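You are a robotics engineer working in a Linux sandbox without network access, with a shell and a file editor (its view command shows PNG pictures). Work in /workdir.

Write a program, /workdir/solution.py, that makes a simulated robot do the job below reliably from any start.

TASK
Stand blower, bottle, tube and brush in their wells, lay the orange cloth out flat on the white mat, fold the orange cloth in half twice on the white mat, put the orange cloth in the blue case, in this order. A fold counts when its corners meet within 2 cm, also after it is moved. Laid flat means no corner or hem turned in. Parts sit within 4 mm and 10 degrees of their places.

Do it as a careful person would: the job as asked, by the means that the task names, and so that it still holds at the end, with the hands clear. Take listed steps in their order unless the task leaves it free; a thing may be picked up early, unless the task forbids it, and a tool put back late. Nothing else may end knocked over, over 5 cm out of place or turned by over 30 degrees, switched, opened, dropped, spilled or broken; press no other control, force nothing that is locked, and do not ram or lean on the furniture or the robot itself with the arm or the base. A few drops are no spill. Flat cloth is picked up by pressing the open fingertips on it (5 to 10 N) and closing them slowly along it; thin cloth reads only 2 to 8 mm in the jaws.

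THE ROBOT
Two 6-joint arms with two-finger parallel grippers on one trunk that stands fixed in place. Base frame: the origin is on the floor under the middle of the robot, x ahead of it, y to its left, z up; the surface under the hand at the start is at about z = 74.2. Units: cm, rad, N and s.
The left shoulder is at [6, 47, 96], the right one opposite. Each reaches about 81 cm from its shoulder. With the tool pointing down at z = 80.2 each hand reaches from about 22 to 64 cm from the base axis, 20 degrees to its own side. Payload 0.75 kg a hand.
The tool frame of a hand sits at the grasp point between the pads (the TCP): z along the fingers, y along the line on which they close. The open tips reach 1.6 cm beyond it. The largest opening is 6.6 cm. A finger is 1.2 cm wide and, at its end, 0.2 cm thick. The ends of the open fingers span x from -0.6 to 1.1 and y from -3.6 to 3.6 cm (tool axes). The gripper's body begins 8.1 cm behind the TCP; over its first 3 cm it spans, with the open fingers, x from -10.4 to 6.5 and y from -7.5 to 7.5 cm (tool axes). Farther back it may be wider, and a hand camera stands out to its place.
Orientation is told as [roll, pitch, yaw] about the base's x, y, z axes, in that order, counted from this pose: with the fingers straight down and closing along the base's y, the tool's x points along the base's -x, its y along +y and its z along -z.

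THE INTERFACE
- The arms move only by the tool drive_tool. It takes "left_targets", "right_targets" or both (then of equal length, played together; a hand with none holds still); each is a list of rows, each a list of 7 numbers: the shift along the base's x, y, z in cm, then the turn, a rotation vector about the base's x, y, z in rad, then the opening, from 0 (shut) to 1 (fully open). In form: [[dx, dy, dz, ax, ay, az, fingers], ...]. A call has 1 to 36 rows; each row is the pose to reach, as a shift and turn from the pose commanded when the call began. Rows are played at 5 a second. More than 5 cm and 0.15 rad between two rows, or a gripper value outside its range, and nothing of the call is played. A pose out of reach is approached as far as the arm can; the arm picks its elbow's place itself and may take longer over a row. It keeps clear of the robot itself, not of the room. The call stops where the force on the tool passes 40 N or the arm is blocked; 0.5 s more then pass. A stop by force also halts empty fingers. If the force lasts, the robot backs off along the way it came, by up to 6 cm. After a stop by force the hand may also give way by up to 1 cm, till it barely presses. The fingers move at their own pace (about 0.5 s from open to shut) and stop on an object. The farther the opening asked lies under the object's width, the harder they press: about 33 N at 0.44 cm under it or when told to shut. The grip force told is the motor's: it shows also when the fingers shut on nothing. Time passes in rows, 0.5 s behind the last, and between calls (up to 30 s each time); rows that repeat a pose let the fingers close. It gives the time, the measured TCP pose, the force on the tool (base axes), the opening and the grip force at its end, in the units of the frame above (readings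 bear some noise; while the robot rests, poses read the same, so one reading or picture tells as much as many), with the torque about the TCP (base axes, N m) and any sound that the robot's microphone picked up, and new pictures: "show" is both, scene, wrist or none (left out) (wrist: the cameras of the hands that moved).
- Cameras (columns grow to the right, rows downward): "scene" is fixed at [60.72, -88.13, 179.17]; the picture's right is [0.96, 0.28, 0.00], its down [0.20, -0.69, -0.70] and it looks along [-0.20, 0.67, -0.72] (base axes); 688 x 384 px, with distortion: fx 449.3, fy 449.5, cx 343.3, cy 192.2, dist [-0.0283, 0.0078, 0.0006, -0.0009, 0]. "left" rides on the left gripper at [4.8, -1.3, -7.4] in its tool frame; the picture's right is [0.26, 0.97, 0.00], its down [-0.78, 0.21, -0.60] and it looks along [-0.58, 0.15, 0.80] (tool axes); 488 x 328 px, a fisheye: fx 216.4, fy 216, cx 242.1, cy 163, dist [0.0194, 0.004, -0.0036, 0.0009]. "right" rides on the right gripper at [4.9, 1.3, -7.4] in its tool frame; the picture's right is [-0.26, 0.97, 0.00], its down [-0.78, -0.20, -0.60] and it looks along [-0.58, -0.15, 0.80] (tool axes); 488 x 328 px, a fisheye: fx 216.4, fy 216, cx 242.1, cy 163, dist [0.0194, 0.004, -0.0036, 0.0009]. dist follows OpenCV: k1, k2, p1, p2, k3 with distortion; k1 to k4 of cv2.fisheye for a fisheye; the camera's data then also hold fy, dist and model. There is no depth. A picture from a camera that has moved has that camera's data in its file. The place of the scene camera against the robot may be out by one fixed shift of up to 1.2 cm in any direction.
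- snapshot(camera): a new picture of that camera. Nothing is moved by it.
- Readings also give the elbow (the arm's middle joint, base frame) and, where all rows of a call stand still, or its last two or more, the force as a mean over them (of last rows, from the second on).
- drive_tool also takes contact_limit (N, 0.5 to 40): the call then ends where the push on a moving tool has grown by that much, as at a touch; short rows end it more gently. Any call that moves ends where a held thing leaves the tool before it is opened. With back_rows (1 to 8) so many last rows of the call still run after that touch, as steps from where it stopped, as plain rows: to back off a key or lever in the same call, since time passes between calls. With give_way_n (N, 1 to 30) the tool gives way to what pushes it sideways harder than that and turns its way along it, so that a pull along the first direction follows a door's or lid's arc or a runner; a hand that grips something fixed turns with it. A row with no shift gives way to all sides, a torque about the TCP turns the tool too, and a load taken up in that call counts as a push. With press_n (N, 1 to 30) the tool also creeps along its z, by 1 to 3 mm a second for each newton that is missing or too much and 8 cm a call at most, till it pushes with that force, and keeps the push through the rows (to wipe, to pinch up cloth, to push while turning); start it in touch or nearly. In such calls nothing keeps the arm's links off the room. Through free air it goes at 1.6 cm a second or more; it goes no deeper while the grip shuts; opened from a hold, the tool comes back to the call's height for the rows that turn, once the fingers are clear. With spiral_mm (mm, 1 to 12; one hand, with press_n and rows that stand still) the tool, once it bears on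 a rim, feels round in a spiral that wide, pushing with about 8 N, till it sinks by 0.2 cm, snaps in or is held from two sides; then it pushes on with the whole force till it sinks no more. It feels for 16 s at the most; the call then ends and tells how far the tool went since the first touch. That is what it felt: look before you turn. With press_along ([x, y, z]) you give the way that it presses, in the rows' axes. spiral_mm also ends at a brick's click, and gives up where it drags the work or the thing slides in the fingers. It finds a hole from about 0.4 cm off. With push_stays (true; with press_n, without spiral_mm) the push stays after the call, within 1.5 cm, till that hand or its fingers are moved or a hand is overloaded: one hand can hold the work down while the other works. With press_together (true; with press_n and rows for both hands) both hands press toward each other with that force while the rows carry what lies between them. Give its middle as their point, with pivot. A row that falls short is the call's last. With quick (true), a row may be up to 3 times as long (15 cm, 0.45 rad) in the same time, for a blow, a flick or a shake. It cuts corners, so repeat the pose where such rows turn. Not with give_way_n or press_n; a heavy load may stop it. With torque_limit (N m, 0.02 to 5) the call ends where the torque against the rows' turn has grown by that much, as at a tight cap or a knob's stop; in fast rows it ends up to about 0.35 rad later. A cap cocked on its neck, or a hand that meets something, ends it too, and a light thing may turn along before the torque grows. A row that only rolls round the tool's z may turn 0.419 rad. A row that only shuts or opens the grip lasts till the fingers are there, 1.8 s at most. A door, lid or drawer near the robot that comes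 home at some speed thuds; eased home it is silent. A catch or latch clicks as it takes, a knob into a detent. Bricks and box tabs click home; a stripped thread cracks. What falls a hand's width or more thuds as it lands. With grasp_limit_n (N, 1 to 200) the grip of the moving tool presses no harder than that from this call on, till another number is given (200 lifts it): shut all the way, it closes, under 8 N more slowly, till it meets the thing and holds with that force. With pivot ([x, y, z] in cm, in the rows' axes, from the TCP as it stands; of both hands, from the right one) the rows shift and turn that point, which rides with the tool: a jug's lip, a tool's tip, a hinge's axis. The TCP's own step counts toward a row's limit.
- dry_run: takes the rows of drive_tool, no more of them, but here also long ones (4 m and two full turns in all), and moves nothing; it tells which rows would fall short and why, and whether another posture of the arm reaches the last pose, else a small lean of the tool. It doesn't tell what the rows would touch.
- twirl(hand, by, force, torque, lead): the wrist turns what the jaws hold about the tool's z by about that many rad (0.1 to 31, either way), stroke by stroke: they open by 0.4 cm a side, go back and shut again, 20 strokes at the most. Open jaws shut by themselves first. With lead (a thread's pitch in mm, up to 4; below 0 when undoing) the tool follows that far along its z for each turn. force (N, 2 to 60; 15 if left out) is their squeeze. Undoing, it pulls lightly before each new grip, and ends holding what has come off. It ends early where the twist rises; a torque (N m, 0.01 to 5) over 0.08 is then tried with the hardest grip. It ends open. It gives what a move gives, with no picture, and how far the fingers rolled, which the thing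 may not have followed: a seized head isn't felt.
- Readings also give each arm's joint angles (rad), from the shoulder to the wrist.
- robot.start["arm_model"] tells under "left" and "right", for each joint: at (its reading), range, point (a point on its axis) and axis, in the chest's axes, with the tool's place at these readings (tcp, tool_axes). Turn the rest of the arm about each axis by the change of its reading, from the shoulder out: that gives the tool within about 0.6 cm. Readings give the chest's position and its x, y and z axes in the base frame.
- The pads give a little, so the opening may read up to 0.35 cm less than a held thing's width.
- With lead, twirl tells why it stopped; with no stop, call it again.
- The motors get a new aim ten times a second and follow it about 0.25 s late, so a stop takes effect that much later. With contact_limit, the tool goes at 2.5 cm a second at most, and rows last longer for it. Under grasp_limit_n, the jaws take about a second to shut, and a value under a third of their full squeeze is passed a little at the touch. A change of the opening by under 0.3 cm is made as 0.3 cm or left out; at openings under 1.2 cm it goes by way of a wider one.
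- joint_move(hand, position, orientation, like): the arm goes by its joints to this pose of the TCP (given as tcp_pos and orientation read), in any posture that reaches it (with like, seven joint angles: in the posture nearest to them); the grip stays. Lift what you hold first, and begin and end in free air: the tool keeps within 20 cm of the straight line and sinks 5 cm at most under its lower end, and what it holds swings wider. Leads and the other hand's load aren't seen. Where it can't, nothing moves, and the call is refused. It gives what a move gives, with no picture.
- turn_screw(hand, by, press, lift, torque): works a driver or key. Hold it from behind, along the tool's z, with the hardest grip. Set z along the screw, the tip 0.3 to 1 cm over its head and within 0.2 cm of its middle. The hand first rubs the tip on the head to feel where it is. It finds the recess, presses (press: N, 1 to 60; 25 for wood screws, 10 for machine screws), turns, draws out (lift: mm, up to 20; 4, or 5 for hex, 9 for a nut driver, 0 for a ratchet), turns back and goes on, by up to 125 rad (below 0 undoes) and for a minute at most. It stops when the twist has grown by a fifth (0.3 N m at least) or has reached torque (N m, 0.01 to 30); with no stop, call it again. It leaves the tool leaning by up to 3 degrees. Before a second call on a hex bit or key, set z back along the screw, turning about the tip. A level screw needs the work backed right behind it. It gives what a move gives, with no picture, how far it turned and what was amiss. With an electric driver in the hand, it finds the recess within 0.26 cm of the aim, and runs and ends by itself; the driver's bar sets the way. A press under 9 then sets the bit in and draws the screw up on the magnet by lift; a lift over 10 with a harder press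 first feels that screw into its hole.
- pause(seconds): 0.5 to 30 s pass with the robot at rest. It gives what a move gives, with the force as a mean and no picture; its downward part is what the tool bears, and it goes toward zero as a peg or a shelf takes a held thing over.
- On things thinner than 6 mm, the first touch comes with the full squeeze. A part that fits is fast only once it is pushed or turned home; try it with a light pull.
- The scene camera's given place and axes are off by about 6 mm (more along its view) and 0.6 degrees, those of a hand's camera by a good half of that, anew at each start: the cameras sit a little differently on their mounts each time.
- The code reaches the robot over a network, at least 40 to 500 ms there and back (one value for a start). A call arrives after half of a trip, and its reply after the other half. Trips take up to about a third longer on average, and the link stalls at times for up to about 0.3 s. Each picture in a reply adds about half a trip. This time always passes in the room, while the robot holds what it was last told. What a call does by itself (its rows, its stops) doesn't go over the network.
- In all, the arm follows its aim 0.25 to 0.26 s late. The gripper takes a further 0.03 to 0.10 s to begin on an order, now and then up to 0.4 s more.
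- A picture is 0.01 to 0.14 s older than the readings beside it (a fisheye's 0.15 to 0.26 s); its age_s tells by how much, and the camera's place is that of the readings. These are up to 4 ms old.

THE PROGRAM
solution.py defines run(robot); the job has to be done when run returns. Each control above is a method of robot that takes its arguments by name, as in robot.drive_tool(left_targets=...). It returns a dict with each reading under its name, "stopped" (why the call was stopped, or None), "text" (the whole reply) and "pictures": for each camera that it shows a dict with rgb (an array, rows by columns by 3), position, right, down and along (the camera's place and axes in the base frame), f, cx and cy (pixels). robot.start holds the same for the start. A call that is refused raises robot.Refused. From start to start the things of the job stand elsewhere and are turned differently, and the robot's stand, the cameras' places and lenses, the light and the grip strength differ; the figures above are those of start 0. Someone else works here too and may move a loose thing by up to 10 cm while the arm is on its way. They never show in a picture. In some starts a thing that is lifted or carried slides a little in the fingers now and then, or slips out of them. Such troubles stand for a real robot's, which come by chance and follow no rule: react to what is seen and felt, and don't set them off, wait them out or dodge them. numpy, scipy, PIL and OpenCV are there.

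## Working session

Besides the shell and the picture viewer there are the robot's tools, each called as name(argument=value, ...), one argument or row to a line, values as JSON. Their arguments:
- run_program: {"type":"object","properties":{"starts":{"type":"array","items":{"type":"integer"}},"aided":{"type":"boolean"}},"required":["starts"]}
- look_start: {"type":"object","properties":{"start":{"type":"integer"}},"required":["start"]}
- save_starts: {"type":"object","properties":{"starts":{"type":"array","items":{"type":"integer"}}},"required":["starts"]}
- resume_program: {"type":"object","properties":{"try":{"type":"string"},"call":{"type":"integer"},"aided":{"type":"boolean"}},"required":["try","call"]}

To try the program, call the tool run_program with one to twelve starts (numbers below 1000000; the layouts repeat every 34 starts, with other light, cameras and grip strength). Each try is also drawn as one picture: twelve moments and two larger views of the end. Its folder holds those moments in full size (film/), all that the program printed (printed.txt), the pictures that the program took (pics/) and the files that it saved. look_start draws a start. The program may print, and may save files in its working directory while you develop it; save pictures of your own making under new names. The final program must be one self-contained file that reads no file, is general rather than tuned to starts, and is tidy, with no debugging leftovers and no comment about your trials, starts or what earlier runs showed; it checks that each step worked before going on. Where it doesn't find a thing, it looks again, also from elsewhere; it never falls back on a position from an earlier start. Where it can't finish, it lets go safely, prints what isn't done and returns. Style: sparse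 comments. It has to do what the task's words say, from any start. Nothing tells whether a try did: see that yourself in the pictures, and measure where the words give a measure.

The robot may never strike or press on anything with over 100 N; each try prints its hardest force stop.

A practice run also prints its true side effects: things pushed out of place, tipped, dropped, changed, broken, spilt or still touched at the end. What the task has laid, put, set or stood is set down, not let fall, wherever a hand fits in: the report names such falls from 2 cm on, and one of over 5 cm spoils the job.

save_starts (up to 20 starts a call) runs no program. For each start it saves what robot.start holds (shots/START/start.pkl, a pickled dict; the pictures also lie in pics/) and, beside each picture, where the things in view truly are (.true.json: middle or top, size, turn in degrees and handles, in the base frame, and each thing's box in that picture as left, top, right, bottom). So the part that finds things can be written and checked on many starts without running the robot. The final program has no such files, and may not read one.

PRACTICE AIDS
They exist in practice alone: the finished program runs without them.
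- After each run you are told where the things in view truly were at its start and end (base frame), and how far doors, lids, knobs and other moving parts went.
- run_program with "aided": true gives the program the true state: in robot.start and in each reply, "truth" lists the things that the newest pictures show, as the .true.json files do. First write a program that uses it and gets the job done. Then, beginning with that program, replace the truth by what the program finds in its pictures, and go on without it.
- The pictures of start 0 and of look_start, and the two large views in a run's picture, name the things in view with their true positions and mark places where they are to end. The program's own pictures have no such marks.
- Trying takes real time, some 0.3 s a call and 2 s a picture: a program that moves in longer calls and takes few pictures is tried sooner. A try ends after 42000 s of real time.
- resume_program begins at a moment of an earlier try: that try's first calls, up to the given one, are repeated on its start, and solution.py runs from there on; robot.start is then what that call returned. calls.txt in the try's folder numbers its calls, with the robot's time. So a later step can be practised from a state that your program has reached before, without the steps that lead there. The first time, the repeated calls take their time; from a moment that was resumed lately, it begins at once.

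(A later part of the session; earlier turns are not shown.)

```bash
cd /workdir; sed -n 380,430p src/a_core.py; cat src/b_survey.py src/c_things.py
```

```text
    def nominal(self, q):
        return self.forward(q, np.zeros_like(self.errors))[:2]

    def inverse(self, p, R, q=None, slack=False):
        """Joint readings for a pose, well inside the joints' ranges, or None; with slack, near enough will do."""
        if q is None:
            yaw = bearing(p - 20 * R[:, 2] - self.shoulder)
            roll = rotvec(attitude(yaw).T @ R)[2]
            q = np.array([-self.side * yaw, 0.3, 1.3, 0, 1.2, roll * np.sign(self.axes[5] @ self.R0[:, 2])])
        low, high = self.limits[:, 0] + 0.08, self.limits[:, 1] - 0.08
        low[2] = 0.3 if slack else 0.45
        for _ in range(25):
            now, turn, points, axes = self.forward(q)
            miss = np.r_[p - now, 20 * rotvec(R @ turn.T)]
            if np.abs(miss).max() < 0.005:
                return q
            J = np.vstack([np.cross(axes, now - points).T, 20 * axes.T])
            step = np.linalg.solve(J.T @ J + 0.05 * np.eye(6), J.T @ miss)
            q = np.clip(q + step * min(1, 0.5 / np.abs(step).max()), low, high)
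        return q if slack and np.abs(miss).max() < 1.5 else None

    def leaning(self, tip, closing, leans):
        """The first of these leans (level vectors, rad) that leaves the arm an easy reach, else the best."""
        tilts = norm(leans)[:, None]
        along = unit(leans) * np.sin(tilts) - UP * np.cos(tilts)
        wrist = tip - HAND_LENGTH * along - self.shoulder - self.errors[6:9]
        reach = norm(wrist) + 0.25 * np.maximum(0.0, -wrist[:, 2])
        best = np.argmin(np.maximum(reach, EASY_REACH))
        z = along[best]
        y = unit(np.cross(z, heading(closing + np.pi / 2)))
        R = np.array([np.cross(y, z), y, z]).T
        return (tip - R @ TIP, R), reach[best]

    def hand(self, tip, closing, lean=np.zeros(3)):
        """A pose with the fingertips at tip and tool y along the bearing closing, leaning out as far as the reach needs."""
        outward = heading(bearing(tip - self.shoulder))
        return self.leaning(tip, closing, lean + np.outer(np.linspace(0, 1.3, 200), outward))[0]

    def level_hand(self, tip, closing, lean=np.zeros(3)):
        """As hand, but with both fingertips at one height; None where no such pose reaches."""
        across = heading(closing + np.pi / 2)
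        outward = across * np.sign(across @ (tip - self.shoulder))
        pose, reach = self.leaning(tip, closing, np.outer(np.arange(lean @ outward, 0.76, 0.02), outward))
        return pose if reach < EASY_REACH + 0.8 else None

    def reach(self, pose):
        """How far the wrist lies from the shoulder."""
        p, R = pose
        return norm(p + R @ TIP - HAND_LENGTH * R[:, 2] - self.shoulder - self.errors[6:9])

    def reaches(self, *poses):


# ---------------------------------------------------------------- getting to know the workplace

class Cell(Rig):
    """The robot in its workplace, with everything measured against the mat."""

    def __init__(self, robot):
        super().__init__(robot)
        self.mat = None

    def home(self, arm):
        p = arm.shoulder + np.array([25.0, -9.0 * arm.side, 6.0])
        return p, attitude(bearing(p - arm.shoulder))

    def park(self, *arms):
        routes = {}
        for arm in arms:
            p, R = arm.pose
            routes[arm] = [(at_height(p, max(p[2], 92.0)), R), self.home(arm)]
        self.move(routes, step=3.5)

    def radial(self, arm, p, tilt=0.0, roll=0.0):
        return np.asarray(p, float), attitude(bearing(p - arm.shoulder), tilt, roll)

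    def find_mat(self):
        start = self.robot.start
        views = [self.scene(start)] + [arm.view(start) for arm in self.arms]
        for lean in (0.0, 0.3, None):
            self.mat = Mat.find(views)
            if self.mat:
                return
            if lean is None:
                raise Trouble("the white mat is not to be seen")
            for arm in self.arms:
                self.go(arm, (self.home(arm)[0] + 6 * UP, attitude(-arm.side * (0.9 - 2 * lean), lean)))
                views.append(self.look(arm))
            views.append(self.scene())

    def calibration_views(self, arm, plan):
        views = []
        for reach, turn, z, tilt, roll in plan:
            yaw = bearing(self.mat.centre - arm.shoulder) + arm.side * turn
            pose = at_height(arm.shoulder + reach * heading(yaw), z), attitude(yaw, tilt, arm.side * roll)
            try:
                self.go(arm, pose, step=3.5, rest=2)
            except OutOfReach:
                continue
            views.append(self.look(arm))
        return views

    def calibrate(self):
        self.find_mat()
        plans = ([(32, 0.0, 101, 0.05, 0.0), (40, 0.45, 101, -0.25, -1.1), (50, 0.35, 99, 0.0, -1.0), (50, 0.0, 100, -0.3, 0.0),
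                  (47, -0.2, 96, 0.0, 0.9), (40, -0.15, 94, 0.4, 0.6), (46, 0.0, 108, 0.35, -0.4)],
                 [(36, 0.2, 104, 0.0, -0.4), (52, 0.1, 97, -0.2, -0.5), (44, -0.1, 99, 0.1, 0.5), (36, -0.1, 96, 0.2, 0.2)])
        self.park(*self.arms)
        for arm in self.arms:
            views = []
            for plan in plans:
                views += self.calibration_views(arm, plan)
                if views and arm.calibrate(views, self.mat) < 0.45:
                    break
            else:
                raise Trouble(f"the {arm.name} camera does not make out the mat")
            if arm is self.left:
                self.mat = Mat(self.mat.centre[:2] - arm.errors[6:8], self.mat.yaw)
                arm.errors[6:8] = 0
                arm.calibrate(views, self.mat)
            self.park(arm)
        self.calibrate_scene()

    def calibrate_scene(self):
        given = self.scene()
        prior = np.r_[[1.5] * 3, [0.015] * 3]
        x = np.zeros(6)

        def moved(x):
            return given.placed(given.p + x[:3], rot(x[3:]) @ given.R)

        for reach in (14, 6, 3):
            points, pixels, normal = self.mat.edges_in(moved(x), reach)
            x = optimize.least_squares(
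                lambda x: np.r_[((moved(x).project(points) - pixels) * normal).sum(1), 0.5 * x / prior],
                x, x_scale=prior, loss="soft_l1", f_scale=reach / 8).x
        view = moved(x)
        self.scene_pose = view.p, view.R
        whites = self.mat.white_in(view)
        if len(whites) > 20:
            self.scene_white = np.median(whites, 0)


# ---------------------------------------------------------------- the items and the case

def axes_about(axis):
    x = unit(np.cross(axis, [0.6, 0.8, 0.01] if abs(axis[2]) > 0.7 else UP))
    return np.array([x, np.cross(axis, x), axis]).T


class Item:
    """A round thing, told by its coloured parts with their radii at some heights. The first part named is its mark."""

    def __init__(self, name, parts, hold, squeeze):
        self.name, self.hold, self.squeeze = name, hold, squeeze
        self.mark = parts[0][0], np.mean([h for h, _ in parts[0][1]])
        self.parts = sorted(parts, key=lambda part: part[1][0][0])
        self.heights, self.radii = np.vstack([outline for _, outline in self.parts]).T
        self.top, self.width = self.heights[-1], 2 * self.radii.max()
        self.foot, self.axis = None, UP

    @property
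    def upright(self):
        return self.axis[2] > 0.9

    def radius(self, h):
        return np.interp(h, self.heights, self.radii, left=-1, right=-1)

    def colour(self, h):
        index = np.searchsorted([outline[-1][0] for _, outline in self.parts[:-1]], h)
        return np.array([colour for colour, _ in self.parts])[index]

    def spheres(self):
        h = np.linspace(0.5, self.top - 0.4, 11)
        return np.c_[self.foot + np.outer(h, self.axis), self.radius(h)]

    def shown(self, points, eye):
        """The colour that the eye meets towards each point, -1 where it misses; in the item's own axes."""
        march = points[:, None] + unit(points - eye)[:, None] * np.arange(-9, 6, 0.04)[:, None]
        inside = norm(march[..., :2]) < self.radius(march[..., 2])
        return np.where(inside.any(1), self.colour(march[np.arange(len(points)), inside.argmax(1), 2]), -1)

    def outline(self, eye):
        """Points where a colour ends as the eye sees it, the way out of that colour, and the colour."""
        h = np.tile(np.arange(0.15, self.top - 0.1, 0.3), 2)
        r, slope = self.radius(h), (self.radius(h + 0.04) - self.radius(h - 0.04)) / 0.08
        cosine = (r + slope * (eye[2] - h)) / norm(eye[:2])
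        angle = bearing(eye) + np.repeat([1, -1], len(h) // 2) * np.arccos(np.clip(cosine, -1, 1))
        radial = np.c_[np.cos(angle), np.sin(angle), 0 * h]
        points, outward = [r[:, None] * radial + np.outer(h, UP)], [unit(radial - np.outer(slope, UP))]
        for h, r in sorted(set(zip(self.heights, self.radii))):
            angle = np.arange(0, 2 * np.pi, 0.3 / r)
            radial = np.c_[np.cos(angle), np.sin(angle), 0 * angle]
            ring = r * radial + h * UP
            out = unit(np.cross(np.cross(UP, radial), ring - eye))
            points, outward = points + [ring, ring], outward + [out, -out]
        points, outward = np.vstack(points), np.vstack(outward)
        inner, outer = self.shown(points - 0.04 * outward, eye), self.shown(points + 0.04 * outward, eye)
        keep = (inner >= 0) & (inner != outer) & ((inner != WHITE) | (outer < 0))
        return points[keep], outward[keep], inner[keep]

    def guess(self, view, mat, level, axes):
        """The foot and axis at which the picture's colours suit the item best, or None."""
        like = np.nan_to_num(likeness(view.colours()))
        colour, height = self.mark
        rise = height if axes[0][2] > 0.9 else self.width / 2 + 0.8 * self.radius(height)
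        marks = view.on_plane(np.argwhere(like[..., colour] > 0.6)[:, ::-1], level + rise)
        marks = marks[mat.on_table(marks)]
        if len(marks) < 6:
            return None
        marks = marks[np.unique(np.round(marks / 0.3), axis=0, return_index=True)[1]]
        best = (0.3, None)
        for axis in axes:
            side = unit(np.cross(axis, marks - view.p))[:, None]
            front = np.cross(axis, side)
            feet, scores = marks - height * axis - self.radius(height) * front[:, 0], []
            for colour, outline in self.parts:
                h = np.linspace(outline[0][0], outline[-1][0], 6)[1:-1]
                middle, r = feet[:, None] + np.outer(h, axis), self.radius(h)[:, None]
                inner, *flanks = (np.nan_to_num(sample(like[..., colour], view.project(middle + shift))).mean(1)
                                  for shift in (r * front, (r + 0.6) * side, -(r + 0.6) * side))
                if colour != WHITE:
                    scores.append(inner * (1 - 0.45 * np.sum(flanks, 0)) + 0.05)
            score = np.exp(np.log(scores).mean(0))
            if score.max() > best[0]:
                best = score.max(), (feet[score.argmax()], axis)
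        return best[1]

    def match(self, views, foot, axis, freedom, reaches=(7, 3, 1.5), squash=np.eye(3)):
        """Fits the outline within the freedom given as rows of (shift, turn); gives the shares found, foot and axis."""
        axes, pivot = squash @ axes_about(axis), foot + self.hold * axis

        def pose(x):
            step = x @ freedom
            R = rot(step[3:]) @ axes
            return pivot + step[:3] - self.hold * R[:, 2], R

        def misses(x):
            p, R = pose(x)
            return [((view.project(p + points @ R.T) - pixels) * normal).sum(1) for view, points, pixels, normal, _ in found]

        x = np.zeros(len(freedom))
        for reach in reaches:
            (p, R), found = pose(x), []
            for view in views:
                points, outward, colours = self.outline(np.linalg.solve(R, view.p - p))
                seen, pixels, normal = view.edges(p + points @ R.T, outward @ R.T, colours, reach)
                weight = np.where(colours == WHITE, 0.3, 1.0)
                found.append((view, points[seen], pixels[seen], normal[seen], weight[seen] / weight.sum()))
            x = optimize.least_squares(lambda x: np.concatenate(misses(x) + [0.5 * x]), x, loss="cauchy", f_scale=reach / 4).x
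        p, R = pose(x)
        return np.array([part[-1] @ (np.abs(miss) < 1) for part, miss in zip(found, misses(x))]), p, R[:, 2]

    def find(self, views, mat, ground, fallen=False):
        """Looks for the item all over the pictures, with fallen also on its side; keeps its place if it is made out."""
        standing = [UP], 0.0, 2 * np.eye(6)[:2]
        lying = [heading(a) for a in np.arange(0, 2 * np.pi, 0.13)], self.width / 2, np.diag([2, 2, 0.2, 0.05, 0.05, 0.3])
        kinds = itertools.product((standing, lying), (MAT_Z, Case.FOAM)) if fallen else [(standing, MAT_Z)]
        best = (0.0, None)
        for ((axes, rise, freedom), level), view in itertools.product(kinds, views):
            guess = self.guess(view, mat, level, axes)
            if guess:
                z = ground(self, guess[0] + 0.4 * self.top * guess[1])
                if abs(z - level) < 1:
                    shares, *place = self.match(views, at_height(guess[0], z + rise), guess[1], freedom)
                    if shares.max() > 0.3 and shares.sum() > best[0]:
                        best = shares.sum(), place
        self.share = best[0]  #D
        if best[1]:
            self.foot, self.axis = best[1]
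        return bool(best[1])


class Case:
    """The case, in axes whose origin is the middle of its big compartment and whose x points to the wells."""

    FLOOR, FOAM, RIM = 74.4, 76.63, 77.0
    HALF, END = 11.2, 17.7
    WELLS = {"blower": (14.6, 8.04, 2.32), "bottle": (14.6, 1.86, 1.82), "tube": (14.6, -3.63, 1.33), "brush": (14.6, -8.62, 0.93)}

    def __init__(self, x, y, yaw):
        self.place, self.yaw = np.array([x, y, yaw]), yaw
        self.centre, self.R = np.array([x, y, 0.0]), rot(UP * yaw)

    def point(self, x, y, z):
        return self.centre + self.R @ np.array([x, y, z], float)

    def local(self, points):
        return (np.asarray(points) - self.centre) @ self.R

    def well(self, item):
        return self.point(*self.WELLS[item.name][:2], self.FLOOR)

    def gap(self, points):
        """How far points lie outside the case, seen from above."""
        x, y, _ = np.moveaxis(self.local(points), -1, 0)
        return np.maximum(np.maximum(-x, np.abs(y)) - self.HALF, x - self.END) - 0.3

    def spheres(self):
        """Balls along the tops of the walls."""
        along, across = np.arange(-self.HALF, self.END, 0.8), np.arange(-self.HALF, self.HALF, 0.8)
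        walls = [(x, y) for x in along for y in (-self.HALF, self.HALF)] + [(x, y) for y in across for x in (-self.HALF, self.HALF, self.END)]
        return np.array([[*self.point(x, y, self.RIM - 0.3), 0.3] for x, y in walls])

    @classmethod
    def guess(cls, view, mat):
        grid = Grid(mat.point(0, -25), (36, 42), 0.4)
        like = np.nan_to_num(likeness(grid.draw(view, view.colours(), cls.FOAM))).astype(np.float32)
        blue, dark, table = like[..., BLUE], like[..., BLACK], like[..., GREEN] + like[..., WHITE]
        offsets = at_height(Grid((0, 0), 24, 0.4).xy, 0)
        best = (120.0, None)
        for yaw in mat.yaw + np.radians(np.arange(-45, 46, 2.5)):
            trial = cls(0, 0, yaw)
            gap, strip = trial.gap(offsets), trial.local(offsets)[..., 0] > cls.HALF
            masks = (gap < 0) & ~strip, (gap < 0) & strip, (gap > 0) & (gap < 3)
            score = 0.16 * sum(cv2.filter2D(seen, -1, mask.astype(np.float32), borderType=cv2.BORDER_CONSTANT)
                               for seen, mask in zip((blue - table, 0.7 * dark - table, 0.5 * table - 0.4 * blue), masks))
            if score.max() > best[0]:
                best = score.max(), cls(*grid.xy[np.unravel_index(score.argmax(), score.shape)], yaw)
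        return best[1]

    def matched(self, view, names):
        """Fits the foam's edges and then the rims of the named wells; gives the share of the best rim and the case."""
        t = np.linspace(0.05, 0.95, 24)[:, None]
        corners = np.array([(self.HALF + 0.3, -self.HALF), (self.END, -self.HALF), (self.END, self.HALF), (self.HALF + 0.3, self.HALF)])
        sides = at_height(np.roll(corners, -1, 0) - corners, 0)
        foam = np.vstack([at_height(corner, 76.8) + t * side for corner, side in zip(corners, sides)])
        foam_out = np.repeat(np.cross(unit(sides), UP), len(t), 0)
        circle = np.array([heading(a) for a in np.linspace(0, 2 * np.pi, 40, endpoint=False)])
        rims = np.vstack([np.r_[x, y, self.FOAM] + r * circle for x, y, r in map(self.WELLS.get, names)])
        case, scale = self, view.f[0] / norm(self.point(self.END, 0, self.FOAM) - view.p)
        for reach, wells in ((round(scale), False), (round(0.5 * scale), False), (3, True), (1.5, True)):
            points, outward = (rims, np.tile(circle, (len(names), 1))) if wells else (foam, foam_out)
            world, tangents = case.centre + points @ case.R.T, np.cross(UP, outward @ case.R.T)
            outward = np.cross(tangents, view.p - world)
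            seen, pixels, normal = view.edges(world, outward, None if wells else np.full(len(points), BLACK), reach)

            def misses(x, start=case):
                moved = Case(*start.place + x * [1, 1, 0.05])
                return np.r_[((view.project(moved.centre + points @ moved.R.T) - pixels) * normal).sum(1)[seen], x * [0.3, 0.3, 3 if wells else 0.3]]

            fit = optimize.least_squares(misses, np.zeros(3), loss="cauchy", f_scale=reach / 4)
            case = Case(*case.place + fit.x * [1, 1, 0.05])
        seen[seen] = np.abs(fit.fun[:-3]) < 0.6
        return seen.reshape(len(names), -1).mean(1).max(), case


def kit():
    return [
        Item("blower", [(ORANGE, [(6.6, 0.8), (7.1, 0.8), (7.6, 0.42), (10.8, 0.2)]),
                        (BLACK, [(0, 1.85), (0.5, 2.08), (1.4, 2.22), (2.5, 2.23), (3.5, 2.17), (4.5, 2.0), (5.3, 1.72), (6, 1.32), (6.6, 0.8)])], 3.4, 8),
        Item("bottle", [(TEAL, [(3, 1.75), (5.8, 1.75)]), (WHITE, [(0, 1.62), (0.15, 1.75), (3, 1.75)]),
                        (WHITE, [(5.8, 1.75), (6.9, 1.75), (7.4, 1.4), (7.8, 0.96)]), (TEAL, [(7.8, 0.96), (8.95, 0.96)]),
                        (WHITE, [(8.95, 0.73), (10.2, 0.73)])], 5.4, 15),
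        Item("tube", [(YELLOW, [(0, 1.1), (0.15, 1.24), (7.2, 1.25)]), (WHITE, [(7.2, 1.3), (8.35, 1.3)])], 5.4, 12),
        Item("brush", [(RED, [(0, 0.77), (5.9, 0.77)]), (WHITE, [(5.9, 0.68), (7.1, 0.65)]),
                       (BLACK, [(7.1, 0.6), (9.2, 0.82)])], 4.9, 20),
    ]
```

```bash
cd /workdir; cat src/d_items.py; nproc; ls runs | tail -20
```

```text
# ---------------------------------------------------------------- handling the items

PAD = np.array([0.26, 0.0, 0.6])
HAND_CORNERS = np.array([*itertools.product((-10.4, 6.5), (-7.5, 7.5), (-8.1, -12, -16, -20)), (7.5, 0, -6.5)])


class Lost(Trouble):
    """A thing is no longer where it was seen or held."""


def hand_gap(pose, opening, balls):
    """How near the hand comes to balls given as rows of (x, y, z, radius)."""
    x, y, z = ((balls[:, :3] - pose[0]) @ pose[1]).T
    back, out = TIP[2] - z, np.abs(y) - opening / 2
    finger = np.max([np.abs(x - 0.26) - 0.5 - 0.3 * np.clip(back, 0, 6), -out, 0.9 * (out - 0.3 - 0.45 * np.maximum(back, 0)), -back], 0)
    body = np.max([x - 6.5, -10.4 - x, np.abs(y) - 7.5, z + 8.1], 0)
    camera = norm(np.c_[x - 5.2, y / 1.5, z + 8.5]) - 3
    return np.min(np.min([finger, body, camera], 0) - balls[:, 3], initial=9.0)


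class ItemHands(Cell):
    """Finds the items, brings them over to the right hand by way of the mat and stands them in their wells."""

    def __init__(self, robot):
        super().__init__(robot)
        self.items, self.packed = kit(), []
        self.case = None
        self.heap = np.zeros((0, 4))
        self.held = self.holder = None

    # -- looking

    def take_turn(self, arm):
        other = self.left if arm is self.right else self.right
        if norm(other.pose[0] - self.home(other)[0]) > 3:
            self.park(other)

    def rise(self, arm, z=89.0):
        p, R = arm.pose
        if p[2] < z - 0.5:
            self.go(arm, (at_height(p, z), R))

    def viewpoint(self, arm, target, height, swing=0.0, back=0.25, dip=0.42):
        """A pose from which the target shows well clear of the fingers, or None."""
        yaw = bearing(target - arm.shoulder) + swing
        for back in np.arange(back, 1.6, 0.1):
            R = attitude(yaw, max(np.arctan(back) - dip, -0.15))
            pose = at_height(target - back * height * heading(yaw), TABLE_Z + height) - R @ arm.mount[0], R
            if arm.reaches(pose) and self.room(pose) > 1:
                return pose
        return None

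    def look_at(self, arm, target, height=27.0, swing=0.0):
        pose = self.viewpoint(arm, target, height, swing)
        if pose is None:
            return None
        self.take_turn(arm)
        self.rise(arm)
        self.go(arm, pose, grip=1.0, step=3.5, rest=2)
        return self.look(arm)

    def lookouts(self, last=None):
        """Pictures of the place where a thing was last, then of the whole table."""
        places = [] if last is None else [(last, 27, 0.5), (last, 27, -0.5)]
        places += [(self.mat.point(x, y), 36, swing) for x, y, swing in (
            (12, 34, 0), (8, 24, 0.6), (12, 44, -0.6), (-10, 40, 0), (0, 0, 0), (0, -30, 0), (15, -15, 0.5), (-12, -48, 0))]
        for target, height, swing in places:
            view = self.look_at(min(self.arms, key=lambda arm: norm(target - arm.shoulder) + 14 * arm.side), target, height, swing)
            if view:
                yield view

    def note_heap(self, view):
        grid = Grid(self.mat.point(0, 30), (24, 30), 1.0)
        cloth = ndimage.binary_opening(likeness(grid.draw(view, view.colours(), TABLE_Z + 2))[..., ORANGE] > 0.5, np.ones((4, 4)))
        if cloth.sum() > 60:
            xy = grid.xy[::2, ::2][cloth[::2, ::2]]
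            self.heap = np.c_[at_height(xy, TABLE_Z + 2), np.ones(len(xy))]

    def ground(self, item, point):
        """The height of what the item rests on at this point."""
        if self.case.gap(point) > 0:
            return self.mat.ground(point)
        on_foam = self.case.local(point)[0] > Case.HALF and norm((point - self.case.well(item))[:2]) > 1.2
        return Case.FOAM if on_foam else Case.FLOOR

    def find(self, item, views, fallen=False):
        return item.find(views, self.mat, self.ground, fallen or not item.upright)

    def locate(self, item, fallen=False):
        """Finds the item, and on the way the others that stand about."""
        views = []
        for view in self.lookouts(item.foot):
            views = views[-1:] + [view]
            self.note_heap(view)
            found = [other for other in self.items if other not in self.packed and self.find(other, views, fallen and other is item)]
            log("locate", item.name, [(o.name, o.foot, o.axis[2].round(1), round(o.share, 2)) for o in found])  #D
            if item in found and len(views) == 2:
                return
            fallen = fallen or (item.foot is not None and len(views) == 2)
        if fallen:
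            raise Trouble(f"the {item.name} is nowhere to be seen")
        self.locate(item, True)

    def see_case(self, view):
        """Keeps the case's place if the picture shows it well enough."""
        free = [item.name for item in self.items if item not in self.packed]
        fits = [self.case.matched(view, free or list(Case.WELLS))] if self.case else [(0.0, None)]
        if fits[0][0] < 0.6 and (guess := Case.guess(view, self.mat)):
            fits.append(guess.matched(view, free or list(Case.WELLS)))
        share, case = max(fits, key=lambda fit: fit[0])
        log("  case", case and case.place, round(share, 2))  #D
        if share < (0.6 if free else 0.4):
            return False
        self.place_case(case)
        return True

    def place_case(self, case):
        self.case = case
        for item in self.packed:
            item.foot = case.well(item)

    def locate_case(self):
        for height, swing in ((24, 0), (34, 0.6), (34, -0.6)):
            rough = self.case if self.case and not swing else Case.guess(self.scene(), self.mat)
            target = rough.point(Case.END - 3, 0, 0) if rough else self.mat.point(5, -30)
            view = self.look_at(self.right, target, height, swing)
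            if view and self.see_case(view):
                return
        raise Trouble("the case's wells are not to be seen")

    # -- planning

    def room(self, pose):
        """How far the hand's body keeps from the table, the case, the walls and the robot's stand."""
        corners = pose[0] + HAND_CORNERS @ pose[1].T
        x, y = self.mat.local(corners).T
        below = np.where(self.case.gap(corners) < 5, Case.RIM - 1.5, TABLE_Z) if self.case else Case.RIM
        stand = np.maximum(corners[:, 0] - STAND_X, corners[:, 2] - STAND_Z)
        return min(FAR_WALL - x.max(), SIDE_WALL - y.max(), np.min(corners[:, 2] - below), stand.min())

    def obstacles(self, but=None):
        return np.vstack([self.heap] + [item.spheres() for item in self.items if item is not but and item.foot is not None])

    @staticmethod
    def opening_for(item):
        return min(FULL_OPEN, item.width + 2.2)

    @staticmethod
    def grasp_pose(item, foot, yaw, tilt):
        R = attitude(yaw, tilt)
        return foot + item.hold * UP - R @ PAD, R

    @staticmethod
    def stand_off(item, pose):
        p, R = pose
        return p + (item.top - item.hold + 3) * UP - (3 + 5 * norm(R[:2, 2])) * np.cross(R[:, 1], UP), R

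    def clearance(self, pose, above, opening, balls):
        gaps = [hand_gap((pose[0] + s * (above[0] - pose[0]), pose[1]), opening, balls) for s in (0, 0.3, 0.6, 1)]
        return min(*gaps, self.room(pose) - 1)

    def approach(self, arm, item, foot, tilts, opening, margin=0.0):
        """The clearest (yaw, tilt) at which the hand can hold the item standing at foot, or None."""
        balls, radial, options = self.obstacles(item), bearing(foot - arm.shoulder), []
        for swing, tilt in itertools.product(np.linspace(-1.5, 1.5, 21), tilts):
            pose = self.grasp_pose(item, foot, radial + swing, tilt)
            if arm.reach(pose) < EASY_REACH + 0.8 - margin:
                above = self.stand_off(item, pose)
                gap = self.clearance(pose, above, opening, balls)
                if gap > 0.5 + 0.2 * margin:
                    cost = 2 * abs(tilt) + 0.2 * abs(swing) + 1.5 * max(0, 1.8 - gap) + 0.2 * max(0, arm.reach(pose) - 55)
                    options.append((cost, radial + swing, tilt, pose, above))
        for _, yaw, tilt, pose, above in sorted(options, key=lambda option: option[0]):
            if arm.reaches(pose, above):
                return yaw, tilt
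        return None

    def mat_places(self, item, cost):
        """Places on the mat, the least crowded and costly first."""
        balls = self.obstacles(item)

        def crowding(foot):
            return max(0, 15 - np.min(norm((balls[:, :3] - foot)[:, :2]), initial=15)) + max(0, 8 - self.case.gap(foot))

        places = [self.mat.point(x, y) for x in np.arange(-16.5, 17, 1.5) for y in np.arange(-16.5, 17, 1.5)]
        return sorted(places, key=lambda foot: crowding(foot) + cost(foot))

    def free_place(self, arm, item, tilt, start, aside=False):
        """A place on the mat with the hand's yaw there: out of the way, or where the right hand can take the item."""
        def cost(foot):
            own = arm.reach(self.grasp_pose(item, foot, bearing(foot - arm.shoulder), tilt))
            right = 0 if aside else norm((foot - self.right.shoulder)[:2])
            return max(0, own - 55) + max(0, right - 53) + 0.2 * norm(foot - self.mat.point(-6, 14 if aside else -4))

        for foot in self.mat_places(item, cost)[:400:2]:
            way = self.approach(arm, item, foot, [tilt], self.opening_for(item), 1.0)
            if way and arm.passes(start, self.grasp_pose(item, foot + 3 * UP, *way)):
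                return foot, way[0]
        raise Trouble(f"there is no room on the mat for the {item.name}")

    def way_to_well(self, item):
        """How the right hand takes the item so that it can also stand it in its well, or None."""
        for margin, tilt in itertools.product((1.5, 0.5), np.arange(0, 0.75, 0.1)):
            way = self.approach(self.right, item, item.foot, [tilt], self.opening_for(item))
            if way and self.approach(self.right, item, self.case.well(item), [tilt], item.width + 0.9, margin):
                return way
        return None

    # -- holding

    def close_on(self, arm, item):
        width = 2 * item.radius(item.hold)
        self.fingers({arm: min(1.0, (width + 0.5) / FULL_OPEN)})
        self.fingers({arm: 0.0}, rows=1, grasp_limit_n=item.squeeze)
        self.fingers({arm: 0.0}, rows=1)
        p, R = arm.pose
        foot, axis = (item.foot - p) @ R, item.axis @ R
        self.held, self.holder = (foot * [1, 0, 1], unit(axis * [1, 0, 1])), (arm, item)
        log("  closed", arm.opening, self.reading[arm.name + "_grasp_force"], foot, axis)  #D
        self.check_grip(arm, item)

    def check_grip(self, arm, item):
        if arm.opening < item.radius(item.hold):
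            p, R = arm.pose
            item.foot = at_height(p + R @ self.held[0], TABLE_Z)
            raise Lost(f"the {item.name} is not in the hand")

    def inspect(self, arm, item):
        """Sees whether the item has slid or swung in the fingers; gives the picture."""
        self.check_grip(arm, item)
        view = self.look(arm)
        p, R = view.tool
        foot, axis, zero = p + R @ self.held[0], R @ self.held[1], np.zeros(3)
        slide, side = np.r_[axis, zero], np.r_[0.04 * R[:, 1], zero]
        swing = [np.r_[0.15 * np.cross(axis, R[:, 1]), zero], np.r_[zero, 0.08 * R[:, 1]]]
        squash = np.eye(3) - np.outer(R[:, 1], R[:, 1]) * np.clip(1 - (view.opening + 0.36) / item.width, 0, 0.3)
        fits = [item.match([view], foot, axis, np.array(freedom), reaches, squash) for freedom, reaches in (
            ([0.1 * slide, side], (3, 1.5)), ([0.8 * slide, side], (16, 8, 3, 1.5)), ([0.8 * slide, side, *swing], (16, 8, 3, 1.5)))]
        best = np.argmax([fit[0][0] - handicap for fit, handicap in zip(fits, (0, 0.1, 0.2))])
        log("  held", view.opening, np.array([f[0][0] for f in fits]), best, (fits[2][1] - foot) @ R, (fits[2][2] - axis) @ R, tr(self, item, foot))  #D
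        if best and fits[best][0][0] > 0.35:
            self.held = (fits[best][1] - p) @ R, fits[best][2] @ R
        return view

    def pick(self, arm, item, pose_for, above):
        """Takes the item at the pose that pose_for gives for it, coming from above."""
        self.take_turn(arm)
        self.rise(arm)
        self.go(arm, (at_height(above[0], max(above[0][2], 89)), above[1]), above, grip=1.0, step=3, rest=2)
        view, foot, axis = self.look(arm), item.foot, item.axis
        if not self.find(item, [view]) or norm(item.foot - foot) + 3 * norm(item.axis - axis) > 1.2:
            raise Lost(f"the {item.name} is not where it was")
        log("  before", item.foot - foot, round(item.share, 2), tr(self, item, item.foot))  #D
        p, R = pose_for(item)
        self.fingers({arm: self.opening_for(item) / FULL_OPEN}, rows=1)
        if self.go(arm, (p + 3 * UP, R), (p + 1.2 * UP, R), step=1.5, contact_limit=14):
            raise Lost(f"something is in the way to the {item.name}")
        shares, foot, _ = item.match([self.look(arm)], item.foot, item.axis, 0.3 * np.eye(6)[:2])
        log("  around", foot - item.foot, shares, tr(self, item, foot), arm.pose[0] - p)  #D
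        if shares[0] < 0.15:
            raise Lost(f"the {item.name} is not between the fingers")
        item.foot = foot
        self.lower(arm, pose_for(item), (0.7, 0.3, 0))
        self.close_on(arm, item)

    def pick_standing(self, arm, item, yaw, tilt):
        def pose_for(item):
            return self.grasp_pose(item, item.foot, yaw, tilt)

        self.pick(arm, item, pose_for, self.stand_off(item, pose_for(item)))

    def holding_pose(self, foot, yaw):
        """The pose at which the held item stands upright with its foot there."""
        in_hand, axis = self.held
        R = attitude(yaw, np.arctan2(-axis[0], -axis[2]))
        return foot - R @ in_hand, R

    def foot_in(self, pose):
        return pose[0] + pose[1] @ self.held[0]

    def carry(self, arm, item, goal, lowest):
        """Takes the item to above a pose, its foot at lowest or as much higher as what is in the way needs."""
        balls, best = self.obstacles(item), (-np.inf, None)
        for z, inward in itertools.product(np.arange(lowest, TABLE_Z + 15, 1.5), (0, 7, 14)):
            first, last = ((p + (z - self.foot_in((p, R))[2]) * UP, R) for p, R in (arm.pose, goal))
            p, R = arm.sweep(first, last, [0.5])[0]
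            via = p - inward * heading(bearing(p - arm.shoulder)), R
            poses = arm.sweep(first, via, np.linspace(0.16, 1, 11)) + arm.sweep(via, last, np.linspace(0, 0.84, 11))
            feet = np.array([self.foot_in(pose) for pose in poses])
            beside = norm(feet[:, None, :2] - balls[:, :2]) - (item.width / 2 if item.upright else item.top)
            gap = min(np.min(np.maximum(beside, z - balls[:, 2]) - balls[:, 3], initial=9),
                      z - np.where(self.case.gap(feet) < item.width, Case.RIM, MAT_Z).max(),
                      0.3 + min(hand_gap(pose, arm.opening, balls) for pose in poses))
            if gap > best[0] and all(arm.inverse(*pose) is not None for pose in [first, last] + poses[::3]):
                best = gap, (first, via, last)
                if gap > 1.5:
                    break
        if best[0] < 0.3:
            raise OutOfReach(f"there is no way to carry the {item.name}")
        log("  carry at", z, inward, best[0], self.foot_in(goal))  #D
        self.go(arm, best[1][0], step=1.5)
        self.inspect(arm, item)
        self.go(arm, *best[1][1:], step=2, rest=2)

    def let_go(self, arm, item, opening):
        self.fingers({arm: min(1.0, (arm.opening + 0.7) / FULL_OPEN)}, rows=1)
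        self.fingers({arm: min(1.0, opening / FULL_OPEN)}, rows=1, grasp_limit_n=200)
        self.held, (p, R) = None, arm.pose
        self.go(arm, (p + 2.5 * UP, R), self.stand_off(item, (p, R)), step=1.5)

    def set_down(self, arm, item, foot, yaw):
        self.carry(arm, item, self.holding_pose(foot, yaw), MAT_Z + 2)
        self.inspect(arm, item)
        self.lower(arm, self.holding_pose(foot, yaw), (1.1, 0.6))
        self.go(arm, self.holding_pose(foot - 0.2 * UP, yaw), step=0.3, contact_limit=9)
        log("  set", self.foot_in(arm.pose) - foot, arm.force, tr(self, item, foot))  #D
        item.foot, item.axis = at_height(self.foot_in(arm.pose), MAT_Z), UP
        self.let_go(arm, item, self.opening_for(item))

    def put_back(self, arm, item):
        tilt = np.arctan2(-self.held[1][0], -self.held[1][2])
        self.set_down(arm, item, *self.free_place(arm, item, tilt, arm.pose))

    # -- the wells

    def insert(self, item):
        """Stands the held item in its well; gives whether it went in."""
        arm = self.right
        for _ in range(6):
            well = self.case.well(item)
            way = self.approach(arm, item, well, [np.arctan2(-self.held[1][0], -self.held[1][2])], item.width + 0.9)
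            if not way:
                break
            yaw = way[0]
            self.carry(arm, item, self.holding_pose(well + heading(yaw), yaw), Case.RIM + 3)
            if not self.see_case(self.inspect(arm, item)):
                self.go(arm, (arm.pose[0] + 8 * UP, arm.pose[1]), rest=2)
                self.see_case(self.inspect(arm, item))
                continue
            if norm(self.case.well(item) - well) > 1.0:
                continue
            well = self.case.well(item)
            rim = at_height(well, Case.FOAM)
            self.lower(arm, self.holding_pose(rim, yaw), (2.0, 1.2, 0.7, 0.35))
            log("  over", self.foot_in(arm.pose) - rim, tr(self, item, self.foot_in(arm.pose)), arm.force)  #D
            stopped = self.go(arm, self.holding_pose(rim - 1.1 * UP, yaw), step=0.3, contact_limit=9)
            log("  in", bool(stopped), self.foot_in(arm.pose) - rim, arm.force)  #D
            if self.foot_in(arm.pose)[2] > Case.FOAM - 0.6:
                reply = self.call("drive_tool", right_targets=[[0.0] * 7] * 3, press_n=6, press_along=[0, 0, -1], spiral_mm=4)
                log("  spiral", reply["text"].split("t:")[0][:200], reply["stopped"], self.foot_in(arm.pose) - rim, arm.force, reply["t"])  #D
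            self.inspect(arm, item)
            if Case.FLOOR + 0.25 < self.foot_in(arm.pose)[2] < Case.FOAM - 0.6:
                self.go(arm, self.holding_pose(well - 0.1 * UP, yaw), step=0.5, contact_limit=10)
                self.inspect(arm, item)
            log("  home", self.foot_in(arm.pose) - well, arm.force, tr(self, item, well))  #D
            if self.foot_in(arm.pose)[2] < Case.FLOOR + 0.8:
                item.foot, item.axis = well, UP
                self.let_go(arm, item, item.width + 0.9)
                return True
        self.put_back(arm, item)
        return False

    def in_well(self, item):
        self.fingers({self.right: 1.0}, rows=1)
        view, well = self.look(self.right), self.case.well(item)
        shares, foot, _ = item.match([view], well, UP, 0.5 * np.eye(6)[:2])
        log("  in well", shares, foot - well, tr(self, item, well))  #D
        return shares[0] > 0.25 and norm(foot - well) < 0.6

    # -- fallen items

    def lying_pose(self, item, foot, axis, R):
        p = foot + item.hold * axis - R @ PAD
        lowest = (p + R @ TIP)[2] - 0.5 * abs(R[2, 0])
        return p + max(0, self.ground(item, p) + 0.15 - lowest) * UP, R

    def lying_grasp(self, arm, item, foot, axis, attitudes):
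        """The first of these attitudes at which the hand can take the item lying there, or None."""
        balls = np.vstack([self.obstacles(item), self.case.spheres()])
        for R in attitudes:
            pose = self.lying_pose(item, foot, axis, R)
            above = pose[0] + 9 * UP, R
            if self.clearance(pose, above, item.width + 1.5, balls) > 0.2 and arm.reaches(pose, above):
                return R
        return None

    def pick_lying(self, arm, item, R):
        def pose_for(item):
            return self.lying_pose(item, item.foot, item.axis, R)

        self.pick(arm, item, pose_for, (pose_for(item)[0] + 9 * UP, R))

    def stand_up(self, item):
        """A hand that leans over the item's top swings it upright; where none can, the item is first laid better."""
        def over_the_top(axis):
            return [attitude(bearing(axis), lean) for lean in (-0.72, -0.62, -0.52)]

        arms = sorted(self.arms, key=lambda arm: norm(item.foot - arm.shoulder))
        for arm in arms:
            R = self.lying_grasp(arm, item, item.foot, item.axis, over_the_top(item.axis))
            if R is not None:
                self.pick_lying(arm, item, R)
                return self.put_back(arm, item)
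        leans = sorted(itertools.product(np.arange(-0.4, 0.66, 0.1), (0, 0.3, -0.3, 0.6, -0.6), (0, np.pi)),
                       key=lambda option: abs(option[0]) + 2 * abs(option[1]))
        for arm in arms:
            R = self.lying_grasp(arm, item, item.foot, item.axis, [attitude(bearing(item.axis) + skew + flip, lean) for lean, skew, flip in leans])
            if R is not None:
                return self.lay_better(arm, item, R, over_the_top)
        raise Trouble(f"the fallen {item.name} is out of reach")

    def lay_better(self, arm, item, R, attitudes_for):
        along = np.cross(R[:, 1], UP) * np.sign(np.cross(R[:, 1], UP) @ item.axis)
        start = item.foot + item.hold * item.axis + 4 * UP, R
        for middle in self.mat_places(item, lambda place: 0.3 * norm(place - self.mat.point(-10, 7 * arm.side)))[:60]:
            for swing in (0, 0.5, -0.5, 1.0, -1.0, 1.4, -1.4, 1.9, -1.9):
                axis = heading(bearing(middle - arm.shoulder) + swing)
                foot = middle + item.width / 2 * UP - item.hold * axis
                goal = self.lying_pose(item, foot, axis, rot(UP * (bearing(axis) - bearing(along))) @ R)
                if (self.lying_grasp(arm, item, foot, axis, attitudes_for(axis)) is not None
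                        and self.lying_grasp(arm, item, foot, axis, [goal[1]]) is not None and arm.passes(start, goal)):
                    self.pick_lying(arm, item, R)
                    self.carry(arm, item, goal, MAT_Z + item.width / 2 + 2)
                    self.lower(arm, goal, (1.0, 0.4, -0.1), contact_limit=10)
                    item.foot, item.axis = foot, axis
                    return self.let_go(arm, item, self.opening_for(item))
        raise Trouble(f"there is no room on the mat for the fallen {item.name}")

    # -- the whole way of an item

    def fetch(self, item):
        """The left hand brings the item to the mat, or else sets aside what hems it in; gives whether it was the item."""
        others = [other for other in self.items if other not in self.packed and other.foot is not None and other.upright]
        for thing in sorted(others, key=lambda other: norm(other.foot - item.foot)):
            way = self.approach(self.left, thing, thing.foot, np.arange(0, 1.05, 0.1), self.opening_for(thing), 0.8)
            if way:
                start = self.grasp_pose(thing, thing.foot + 3 * UP, *way)
                foot, yaw = self.free_place(self.left, thing, way[1], start, thing is not item)
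                log(thing.name, "left", way, foot, yaw)  #D
                self.pick_standing(self.left, thing, *way)
                self.set_down(self.left, thing, foot, yaw)
                return thing is item
        raise Trouble(f"the {item.name} is out of reach")

    def rid_hand(self):
        """Sets a held item down on the mat, or else on whatever lies under it."""
        arm, item = self.holder
        try:
            self.put_back(arm, item)
        except Trouble:
            if self.held and arm.opening > item.radius(item.hold):
                p, R = arm.pose
                self.go(arm, (p + (TABLE_Z - self.foot_in((p, R))[2]) * UP, R), step=0.6, contact_limit=9)
                item.foot = self.foot_in(arm.pose)
            self.let_go(arm, item, FULL_OPEN)

    def pack(self, item):
        seen = False
        for _ in range(14):
            try:
                if not seen:
                    self.locate(item)
                seen = False
                if not item.upright:
                    self.stand_up(item)
                elif norm(item.foot - self.case.well(item)) < 1.2:
                    return self.packed.append(item)
                elif way := self.way_to_well(item):
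                    log(item.name, "way", way, self.reading["t"])  #D
                    self.pick_standing(self.right, item, *way)
                    if self.insert(item) and self.in_well(item):
                        return self.packed.append(item)
                    self.locate_case()
                else:
                    seen = self.fetch(item)
            except Lost as lost:
                log("LOST", lost, self.reading["t"])  #D
                self.held = None
                self.fingers({arm: max(arm.grip, 0.5) for arm in self.arms}, grasp_limit_n=200)
            except OutOfReach:
                log("UNREACHED", traceback.format_exc()[-400:])  #D
                if self.held:
                    self.rid_hand()
                self.park(*self.arms)
        raise Trouble(f"the {item.name} is not in its well")
2
029_start3
029_start31
029_start32
029_start9
030_start3
031_start3
032_start3
033_start3
034_start3
035_start3
036_start3
037_start3
038_start3
039_start3
040_start3
041_start3
042_start3
043_start13
044_start3
045_start3
```

```bash
cd /workdir; python3 both.py 045_start3 | head -80; ls runs/045_start3; cat e26.py e25.py e24.py
```

```text
runs/045_start3
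SEEN 0 646.0 area 843 True (0.98, 75.7) 0:0.02*3 1:0.71*0 2:0.84*1 3:0.67*2
   shape 0 [29.34 29.52 29.47 28.21] [ 1.61  0.61 -0.02  0.64] 0.84 pairs [29.41 29.21 28.23 27.57 41.52 39.32] CALL [3]
STEP smooth
  down [-0.12  0.06  0.   74.38  6.3 ] [-0.03 -0.03  0.01 74.32  5.5 ]
  stroked 1.6 [(([-0.44, -0.46,  0.19]), ([ 2.7, -7.4,  5. ])), (([-0.33,  0.43,  0.07]), ([2.2, 8.4, 4.9]))] own [[60.5, -9.4, 74.5], [61.1, 20.0, 74.8], [31.8, 21.6, 74.2], [31.5, -8.7, 74.2]] open 1.0 top 75
SEEN 1 664.8 area 851 True (1.0, 75.1) 0:0.85*3 1:0.85*0 2:0.80*1 3:0.77*2
   shape 0 [29.06 29.21 29.48 28.85] [0.52 0.39 0.   0.24] 0.28 pairs [29.3  29.51 29.5  28.81 41.87 40.95] CALL [14]
STEP first_fold
  down [ 0.15 -0.26  0.38 74.42 11.2 ] [ 0.1  -0.03 -0.15 74.36  7.8 ]
  closing None [(0.25, 17.2), (0.25, 16.5)]
  pinched [(0.25, 16.4), (0.25, 16.9)] 677.7 own [[59.1, -9.6, 74.4], [59.6, 20.0, 74.7], [33.4, 20.9, 74.6], [33.3, -8.6, 74.3]] open 0.9 top 76.0
  hang own [[22.6, -12.2, 78.4], [22.8, 16.9, 78.2], [20.8, 17.1, 78.3], [22.3, -11.8, 79.1]] open 0.11 top 93.2 [0.25, 0.25]
  down own [[29.4, -12.6, 74.3], [29.4, 17.3, 74.3], [28.9, 17.6, 74.6], [29.2, -11.8, 74.3]] open 0.49 top 76.6
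SEEN 2 697.2 area 434 True (0.5, 75.7) 0:0.62*0 1:0.73 2:0.83 3:0.77*1
   shape 1 [14.62 28.97 14.93 30.  ] [1.02 0.15 0.25 0.53] 0.42 pairs [29.8   0.69 29.4   0.85 30.21 29.  ] CALL [31]
STEP second_fold
  down [ 0.04  0.24  0.78 74.45 14.1 ]
  closing None [(0.82, 32.9)]
  pinched [(0.82, 33.3)] 714.9 own [[28.8, -9.6, 74.3], [28.7, 15.8, 74.3], [28.3, 15.8, 74.9], [28.7, -8.7, 74.4]] open 0.44 top 77.1
  hang own [[34.0, 12.4, 76.5], [33.9, 12.6, 76.8], [31.3, 13.3, 77.9], [34.1, 12.2, 78.4]] open 0.1 top 92.6 [0.78]
  down own [[31.9, 5.7, 74.5], [30.7, 6.1, 74.3], [29.3, 5.9, 75.4], [31.2, 4.0, 75.4]] open 0.26 top 78.4
  case [ 36.7  -27.99  -0.  ] 0.5
SEEN 3 739.0 area 226 True (0.27, 76.9) 0:0.89 1:0.67 2:0.41 3:0.71
   shape 2 [15.14 14.67 15.47 15.27] [0.43 0.48 0.92 0.7 ] 0.3 pairs [1.32 1.93 2.69 2.05 2.83 2.51] CALL [52]
STEP stow
  down [-0.03  0.25  0.36 74.51  8.6 ]
  closing None [(0.4, 6.2)]
  pinched [(0.4, 6.0)] 755.1 own [[32.0, 7.0, 74.4], [30.6, 7.2, 74.3], [29.4, 5.6, 74.7], [30.4, 4.5, 74.6]] open 0.24 top 78.1
  hang own [[31.9, -12.7, 75.6], [31.6, -12.9, 75.6], [29.1, -10.9, 77.8], [30.4, -14.1, 78.1]] open 0.09 top 91.9 0.35 [ 0.29 -0.15  0.  ]
  case [ 36.7  -28.02  -0.  ] 0.55
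SEEN 4 791.9 area 253 True (0.27, 77.3) 0:0.79 1:0.47 2:0.10 3:0.00*1 4:0.00
   shape 2 [16.04 15.6  15.51 17.08] [0.37 0.95 0.08 1.98] 0.5 pairs [1.   3.17 0.75 4.02 3.71 3.61] CALL [83]
STEP spread_once
haul right [ 35.74 -27.78  74.2 ]
  down [ 0.07  0.   -0.06 74.63 14.3 ]
STOP 89 stopped in row 5 (right hand): the held thing left the tool; the commanded pose is now the measured one
  closing stopped in row 5 (right hand): the held thing left the tool; the commanded pose is now the measured one [(0.75, 0.0)]
  closing None [(0.35, 15.7)]
  pinched [(0.35, 16.2)] 807.2 own [[30.8, -20.4, 74.6], [30.1, -20.7, 74.5], [29.8, -26.0, 77.5], [29.4, -23.4, 75.8]] open 0.22 top 77.8
SEEN 5 833.6 area 166 True (0.21, 78.6) 0:0.00*0 1:0.01 2:0.00 3:0.83 4:0.71*2
   shape 0 [12.66 12.57 14.36 12.91] [1.37 2.51 0.39 0.89] 1.86 pairs [8.24 7.78 8.99 3.32 7.24 6.69] CALL [100]
STEP spread_once
drape 3 0 [-4.08  3.23] -3.01 -2.5
  down [ 0.   -0.16 -0.27 74.45  9.5 ]
  closing None [(0.4, 15.4)]
  pinched [(0.4, 15.7)] 854.3 own [[28.4, -0.3, 74.5], [35.1, 4.5, 74.6], [28.2, 8.5, 74.5], [31.6, -1.3, 74.4]] open 0.2 top 78.5
SEEN 6 879.5 area 339 True (0.41, 77.2) 0:0.61 1:0.17*0 2:0.85
   shape 0 [16.21 19.82 15.18 28.57] [2.95 0.8  0.98 0.53] 1.49 pairs [20.16  3.67 19.09  2.02 19.04 19.85] CALL [118]
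STEP spread_once
lay 2 0 0.4 False [0, 0] [-0.22 -0.77] -1.0
  down [ 0.1   0.09  0.01 74.41  9.4 ] [ 0.23  0.18  0.18 74.43  8.4 ]
  closing None [(0.25, 13.5), (0.23, 21.6)]
  pinched [(0.25, 13.6), (0.23, 16.9)] 892.9 own [[39.8, 21.0, 74.3], [34.5, 2.3, 75.2], [38.2, 2.6, 75.6], [38.0, 21.2, 74.3]] open 0.36 top 77.2
   pull 9.77 9.79 0.4
   pull 10.37 10.42 0.1
   pull 10.97 10.74 5.65
   pull 11.57 10.9 5.7
  hang own [[41.9, 20.0, 93.3], [42.6, -6.1, 93.8], [44.6, -5.4, 100.5], [44.3, 17.7, 99.8]] open 0.2 top 109.2
FAILED 927.0 Traceback (most recent call last):
  File "solution.py", line 2202, in record
    try: body(c)
         ~~~~^^^
  File "solution.py", line 2303, in body
    c.cloth_at=c.mat.point(2,0); c.pack_cloth(); c.park(*c.arms); log('DONE',c.reading['t'],c.ncalls)
                                 ~~~~~~~~~~~~^^
  File "solution.py", line 2020, in pack_cloth
    raise Trouble("the cloth does not come right")
<run_path>.Trouble: the cloth does not come right


calls.txt
film
film.png
log.txt
note00.pkl
note01.pkl
note02.pkl
note03.pkl
note04.pkl
note05.pkl
note06.pkl
pics
printed.txt
sheet.png
shots.pkl
solution.py
def run(robot):
    e=Exp(robot,'/workdir/runs/029_start3/packed')
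    def body(c):
        c.cloth_at=c.mat.point(2,0); o=seen(c); L,R=c.arms; nr,fr,fl,nl=o.quad()
        c.park(L); close(c,R,nr+[2,2,0],'before',(-.9,0,.9))
        u=unit(nl-nr); i=unit(fr-nr)*1.5
        stroke(c,{L:(nl+i-5*u,nl+i+1*u),R:(nr+i+5.5*u,nr+i-.5*u)},2,w=1.3)
        o=seen(c); c.park(L); close(c,R,nr+[2,2,0],'after',(-.9,.9))
    record(e.c,robot,body)
def stow(c,o,w=5.0,lean=.5):
    R=c.right; q=o.quad(); ridge=(q[0]+q[1])/2; inward=unit((q[2]+q[3])/2-ridge)
    g=Grip(ridge+(w/2-1.2)*inward,bearing(inward),w,w/2*inward); assert c.can_take(R,g); log('lean',g.pose[1][:,2])
    c.pinch({R:g},4,200); snap(c,'grip',R)
    K=c.case; cl=g.closing+wrap(K.yaw+np.pi/2-g.closing)
    def at(d,z): return K.point(0,K.HALF-d,K.FLOOR+z),cl
    c.draw({R:[(R.tip+[0,-2,7],g.closing),(R.tip+[0,-4,15],g.closing),at(-5,15)]},step=1.5,rest=3); log('hang',ct(c),R.opening); snap(c,'hang',R)
    c.draw({R:[at(2,10),at(8,6.5)]},step=1.5); log('wall',ct(c),R.opening); snap(c,'wall',R)
    L={R:lean*K.R[:,1]}
    c.draw({R:[at(14,4),at(17,2)]},step=1.2,leans=L); log('down',ct(c),R.opening); snap(c,'down',R)
    c.fingers({R:.3},grasp_limit_n=200)
    c.trace({R:[at(19.5,4.5),at(20,10)]},step=1,leans=L); log('free',ct(c))
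    v=c.look_at(R,K.point(0,0,74.4),27); snap(c,'end',R); log(pairs(c),ct(c))
def run(robot):
    e=Exp(robot,'/workdir/runs/029_start3/packed')
    def body(c):
        c.cloth_at=c.mat.point(0,0); H=np.pi/2; L,R=c.arms; p=L.tip
        c.trace({L:[(p+[0,0,1.3],H)]},step=1); log(ct(c))
        c.fingers({L:.3},grasp_limit_n=200); log(ct(c)); snap(c,'open',L)
        c.trace({L:[(p+[0,-4,2.3],H),(p+[0,-4,9],H)]},step=1)
        o=seen(c,27); c.park(L)
        try: c.locate_case()
        except Trouble as ex: log(ex)
        stow(c,o)
    record(e.c,robot,body)
def run(robot):
    e=Exp(robot,'/workdir/runs/029_start3/packed')
    def body(c):
        c.cloth_at=c.mat.point(2,0); o=seen(c); q=o.quad(); H=np.pi/2; L,R=c.arms
        g=Grip(q.mean(0)-[1,0,0],H,6.5); assert c.can_take(L,g)
        c.pinch({L:g},9,200); snap(c,'pinch',L)
        def go(*w): c.draw({L:[(g.point+[0,y,z],H) for y,z in w]},step=1.5,rest=3)
        go((0,17),(14,17)); log(ct(c),L.opening); snap(c,'hang',L)
        go((12.5,13),(8,10),(-2,3.5),(-6,1)); log(ct(c),L.opening); snap(c,'down',L)
        c.release({L:np.array([0,-4,0.])}); seen(c,27)
    record(e.c,robot,body)
```

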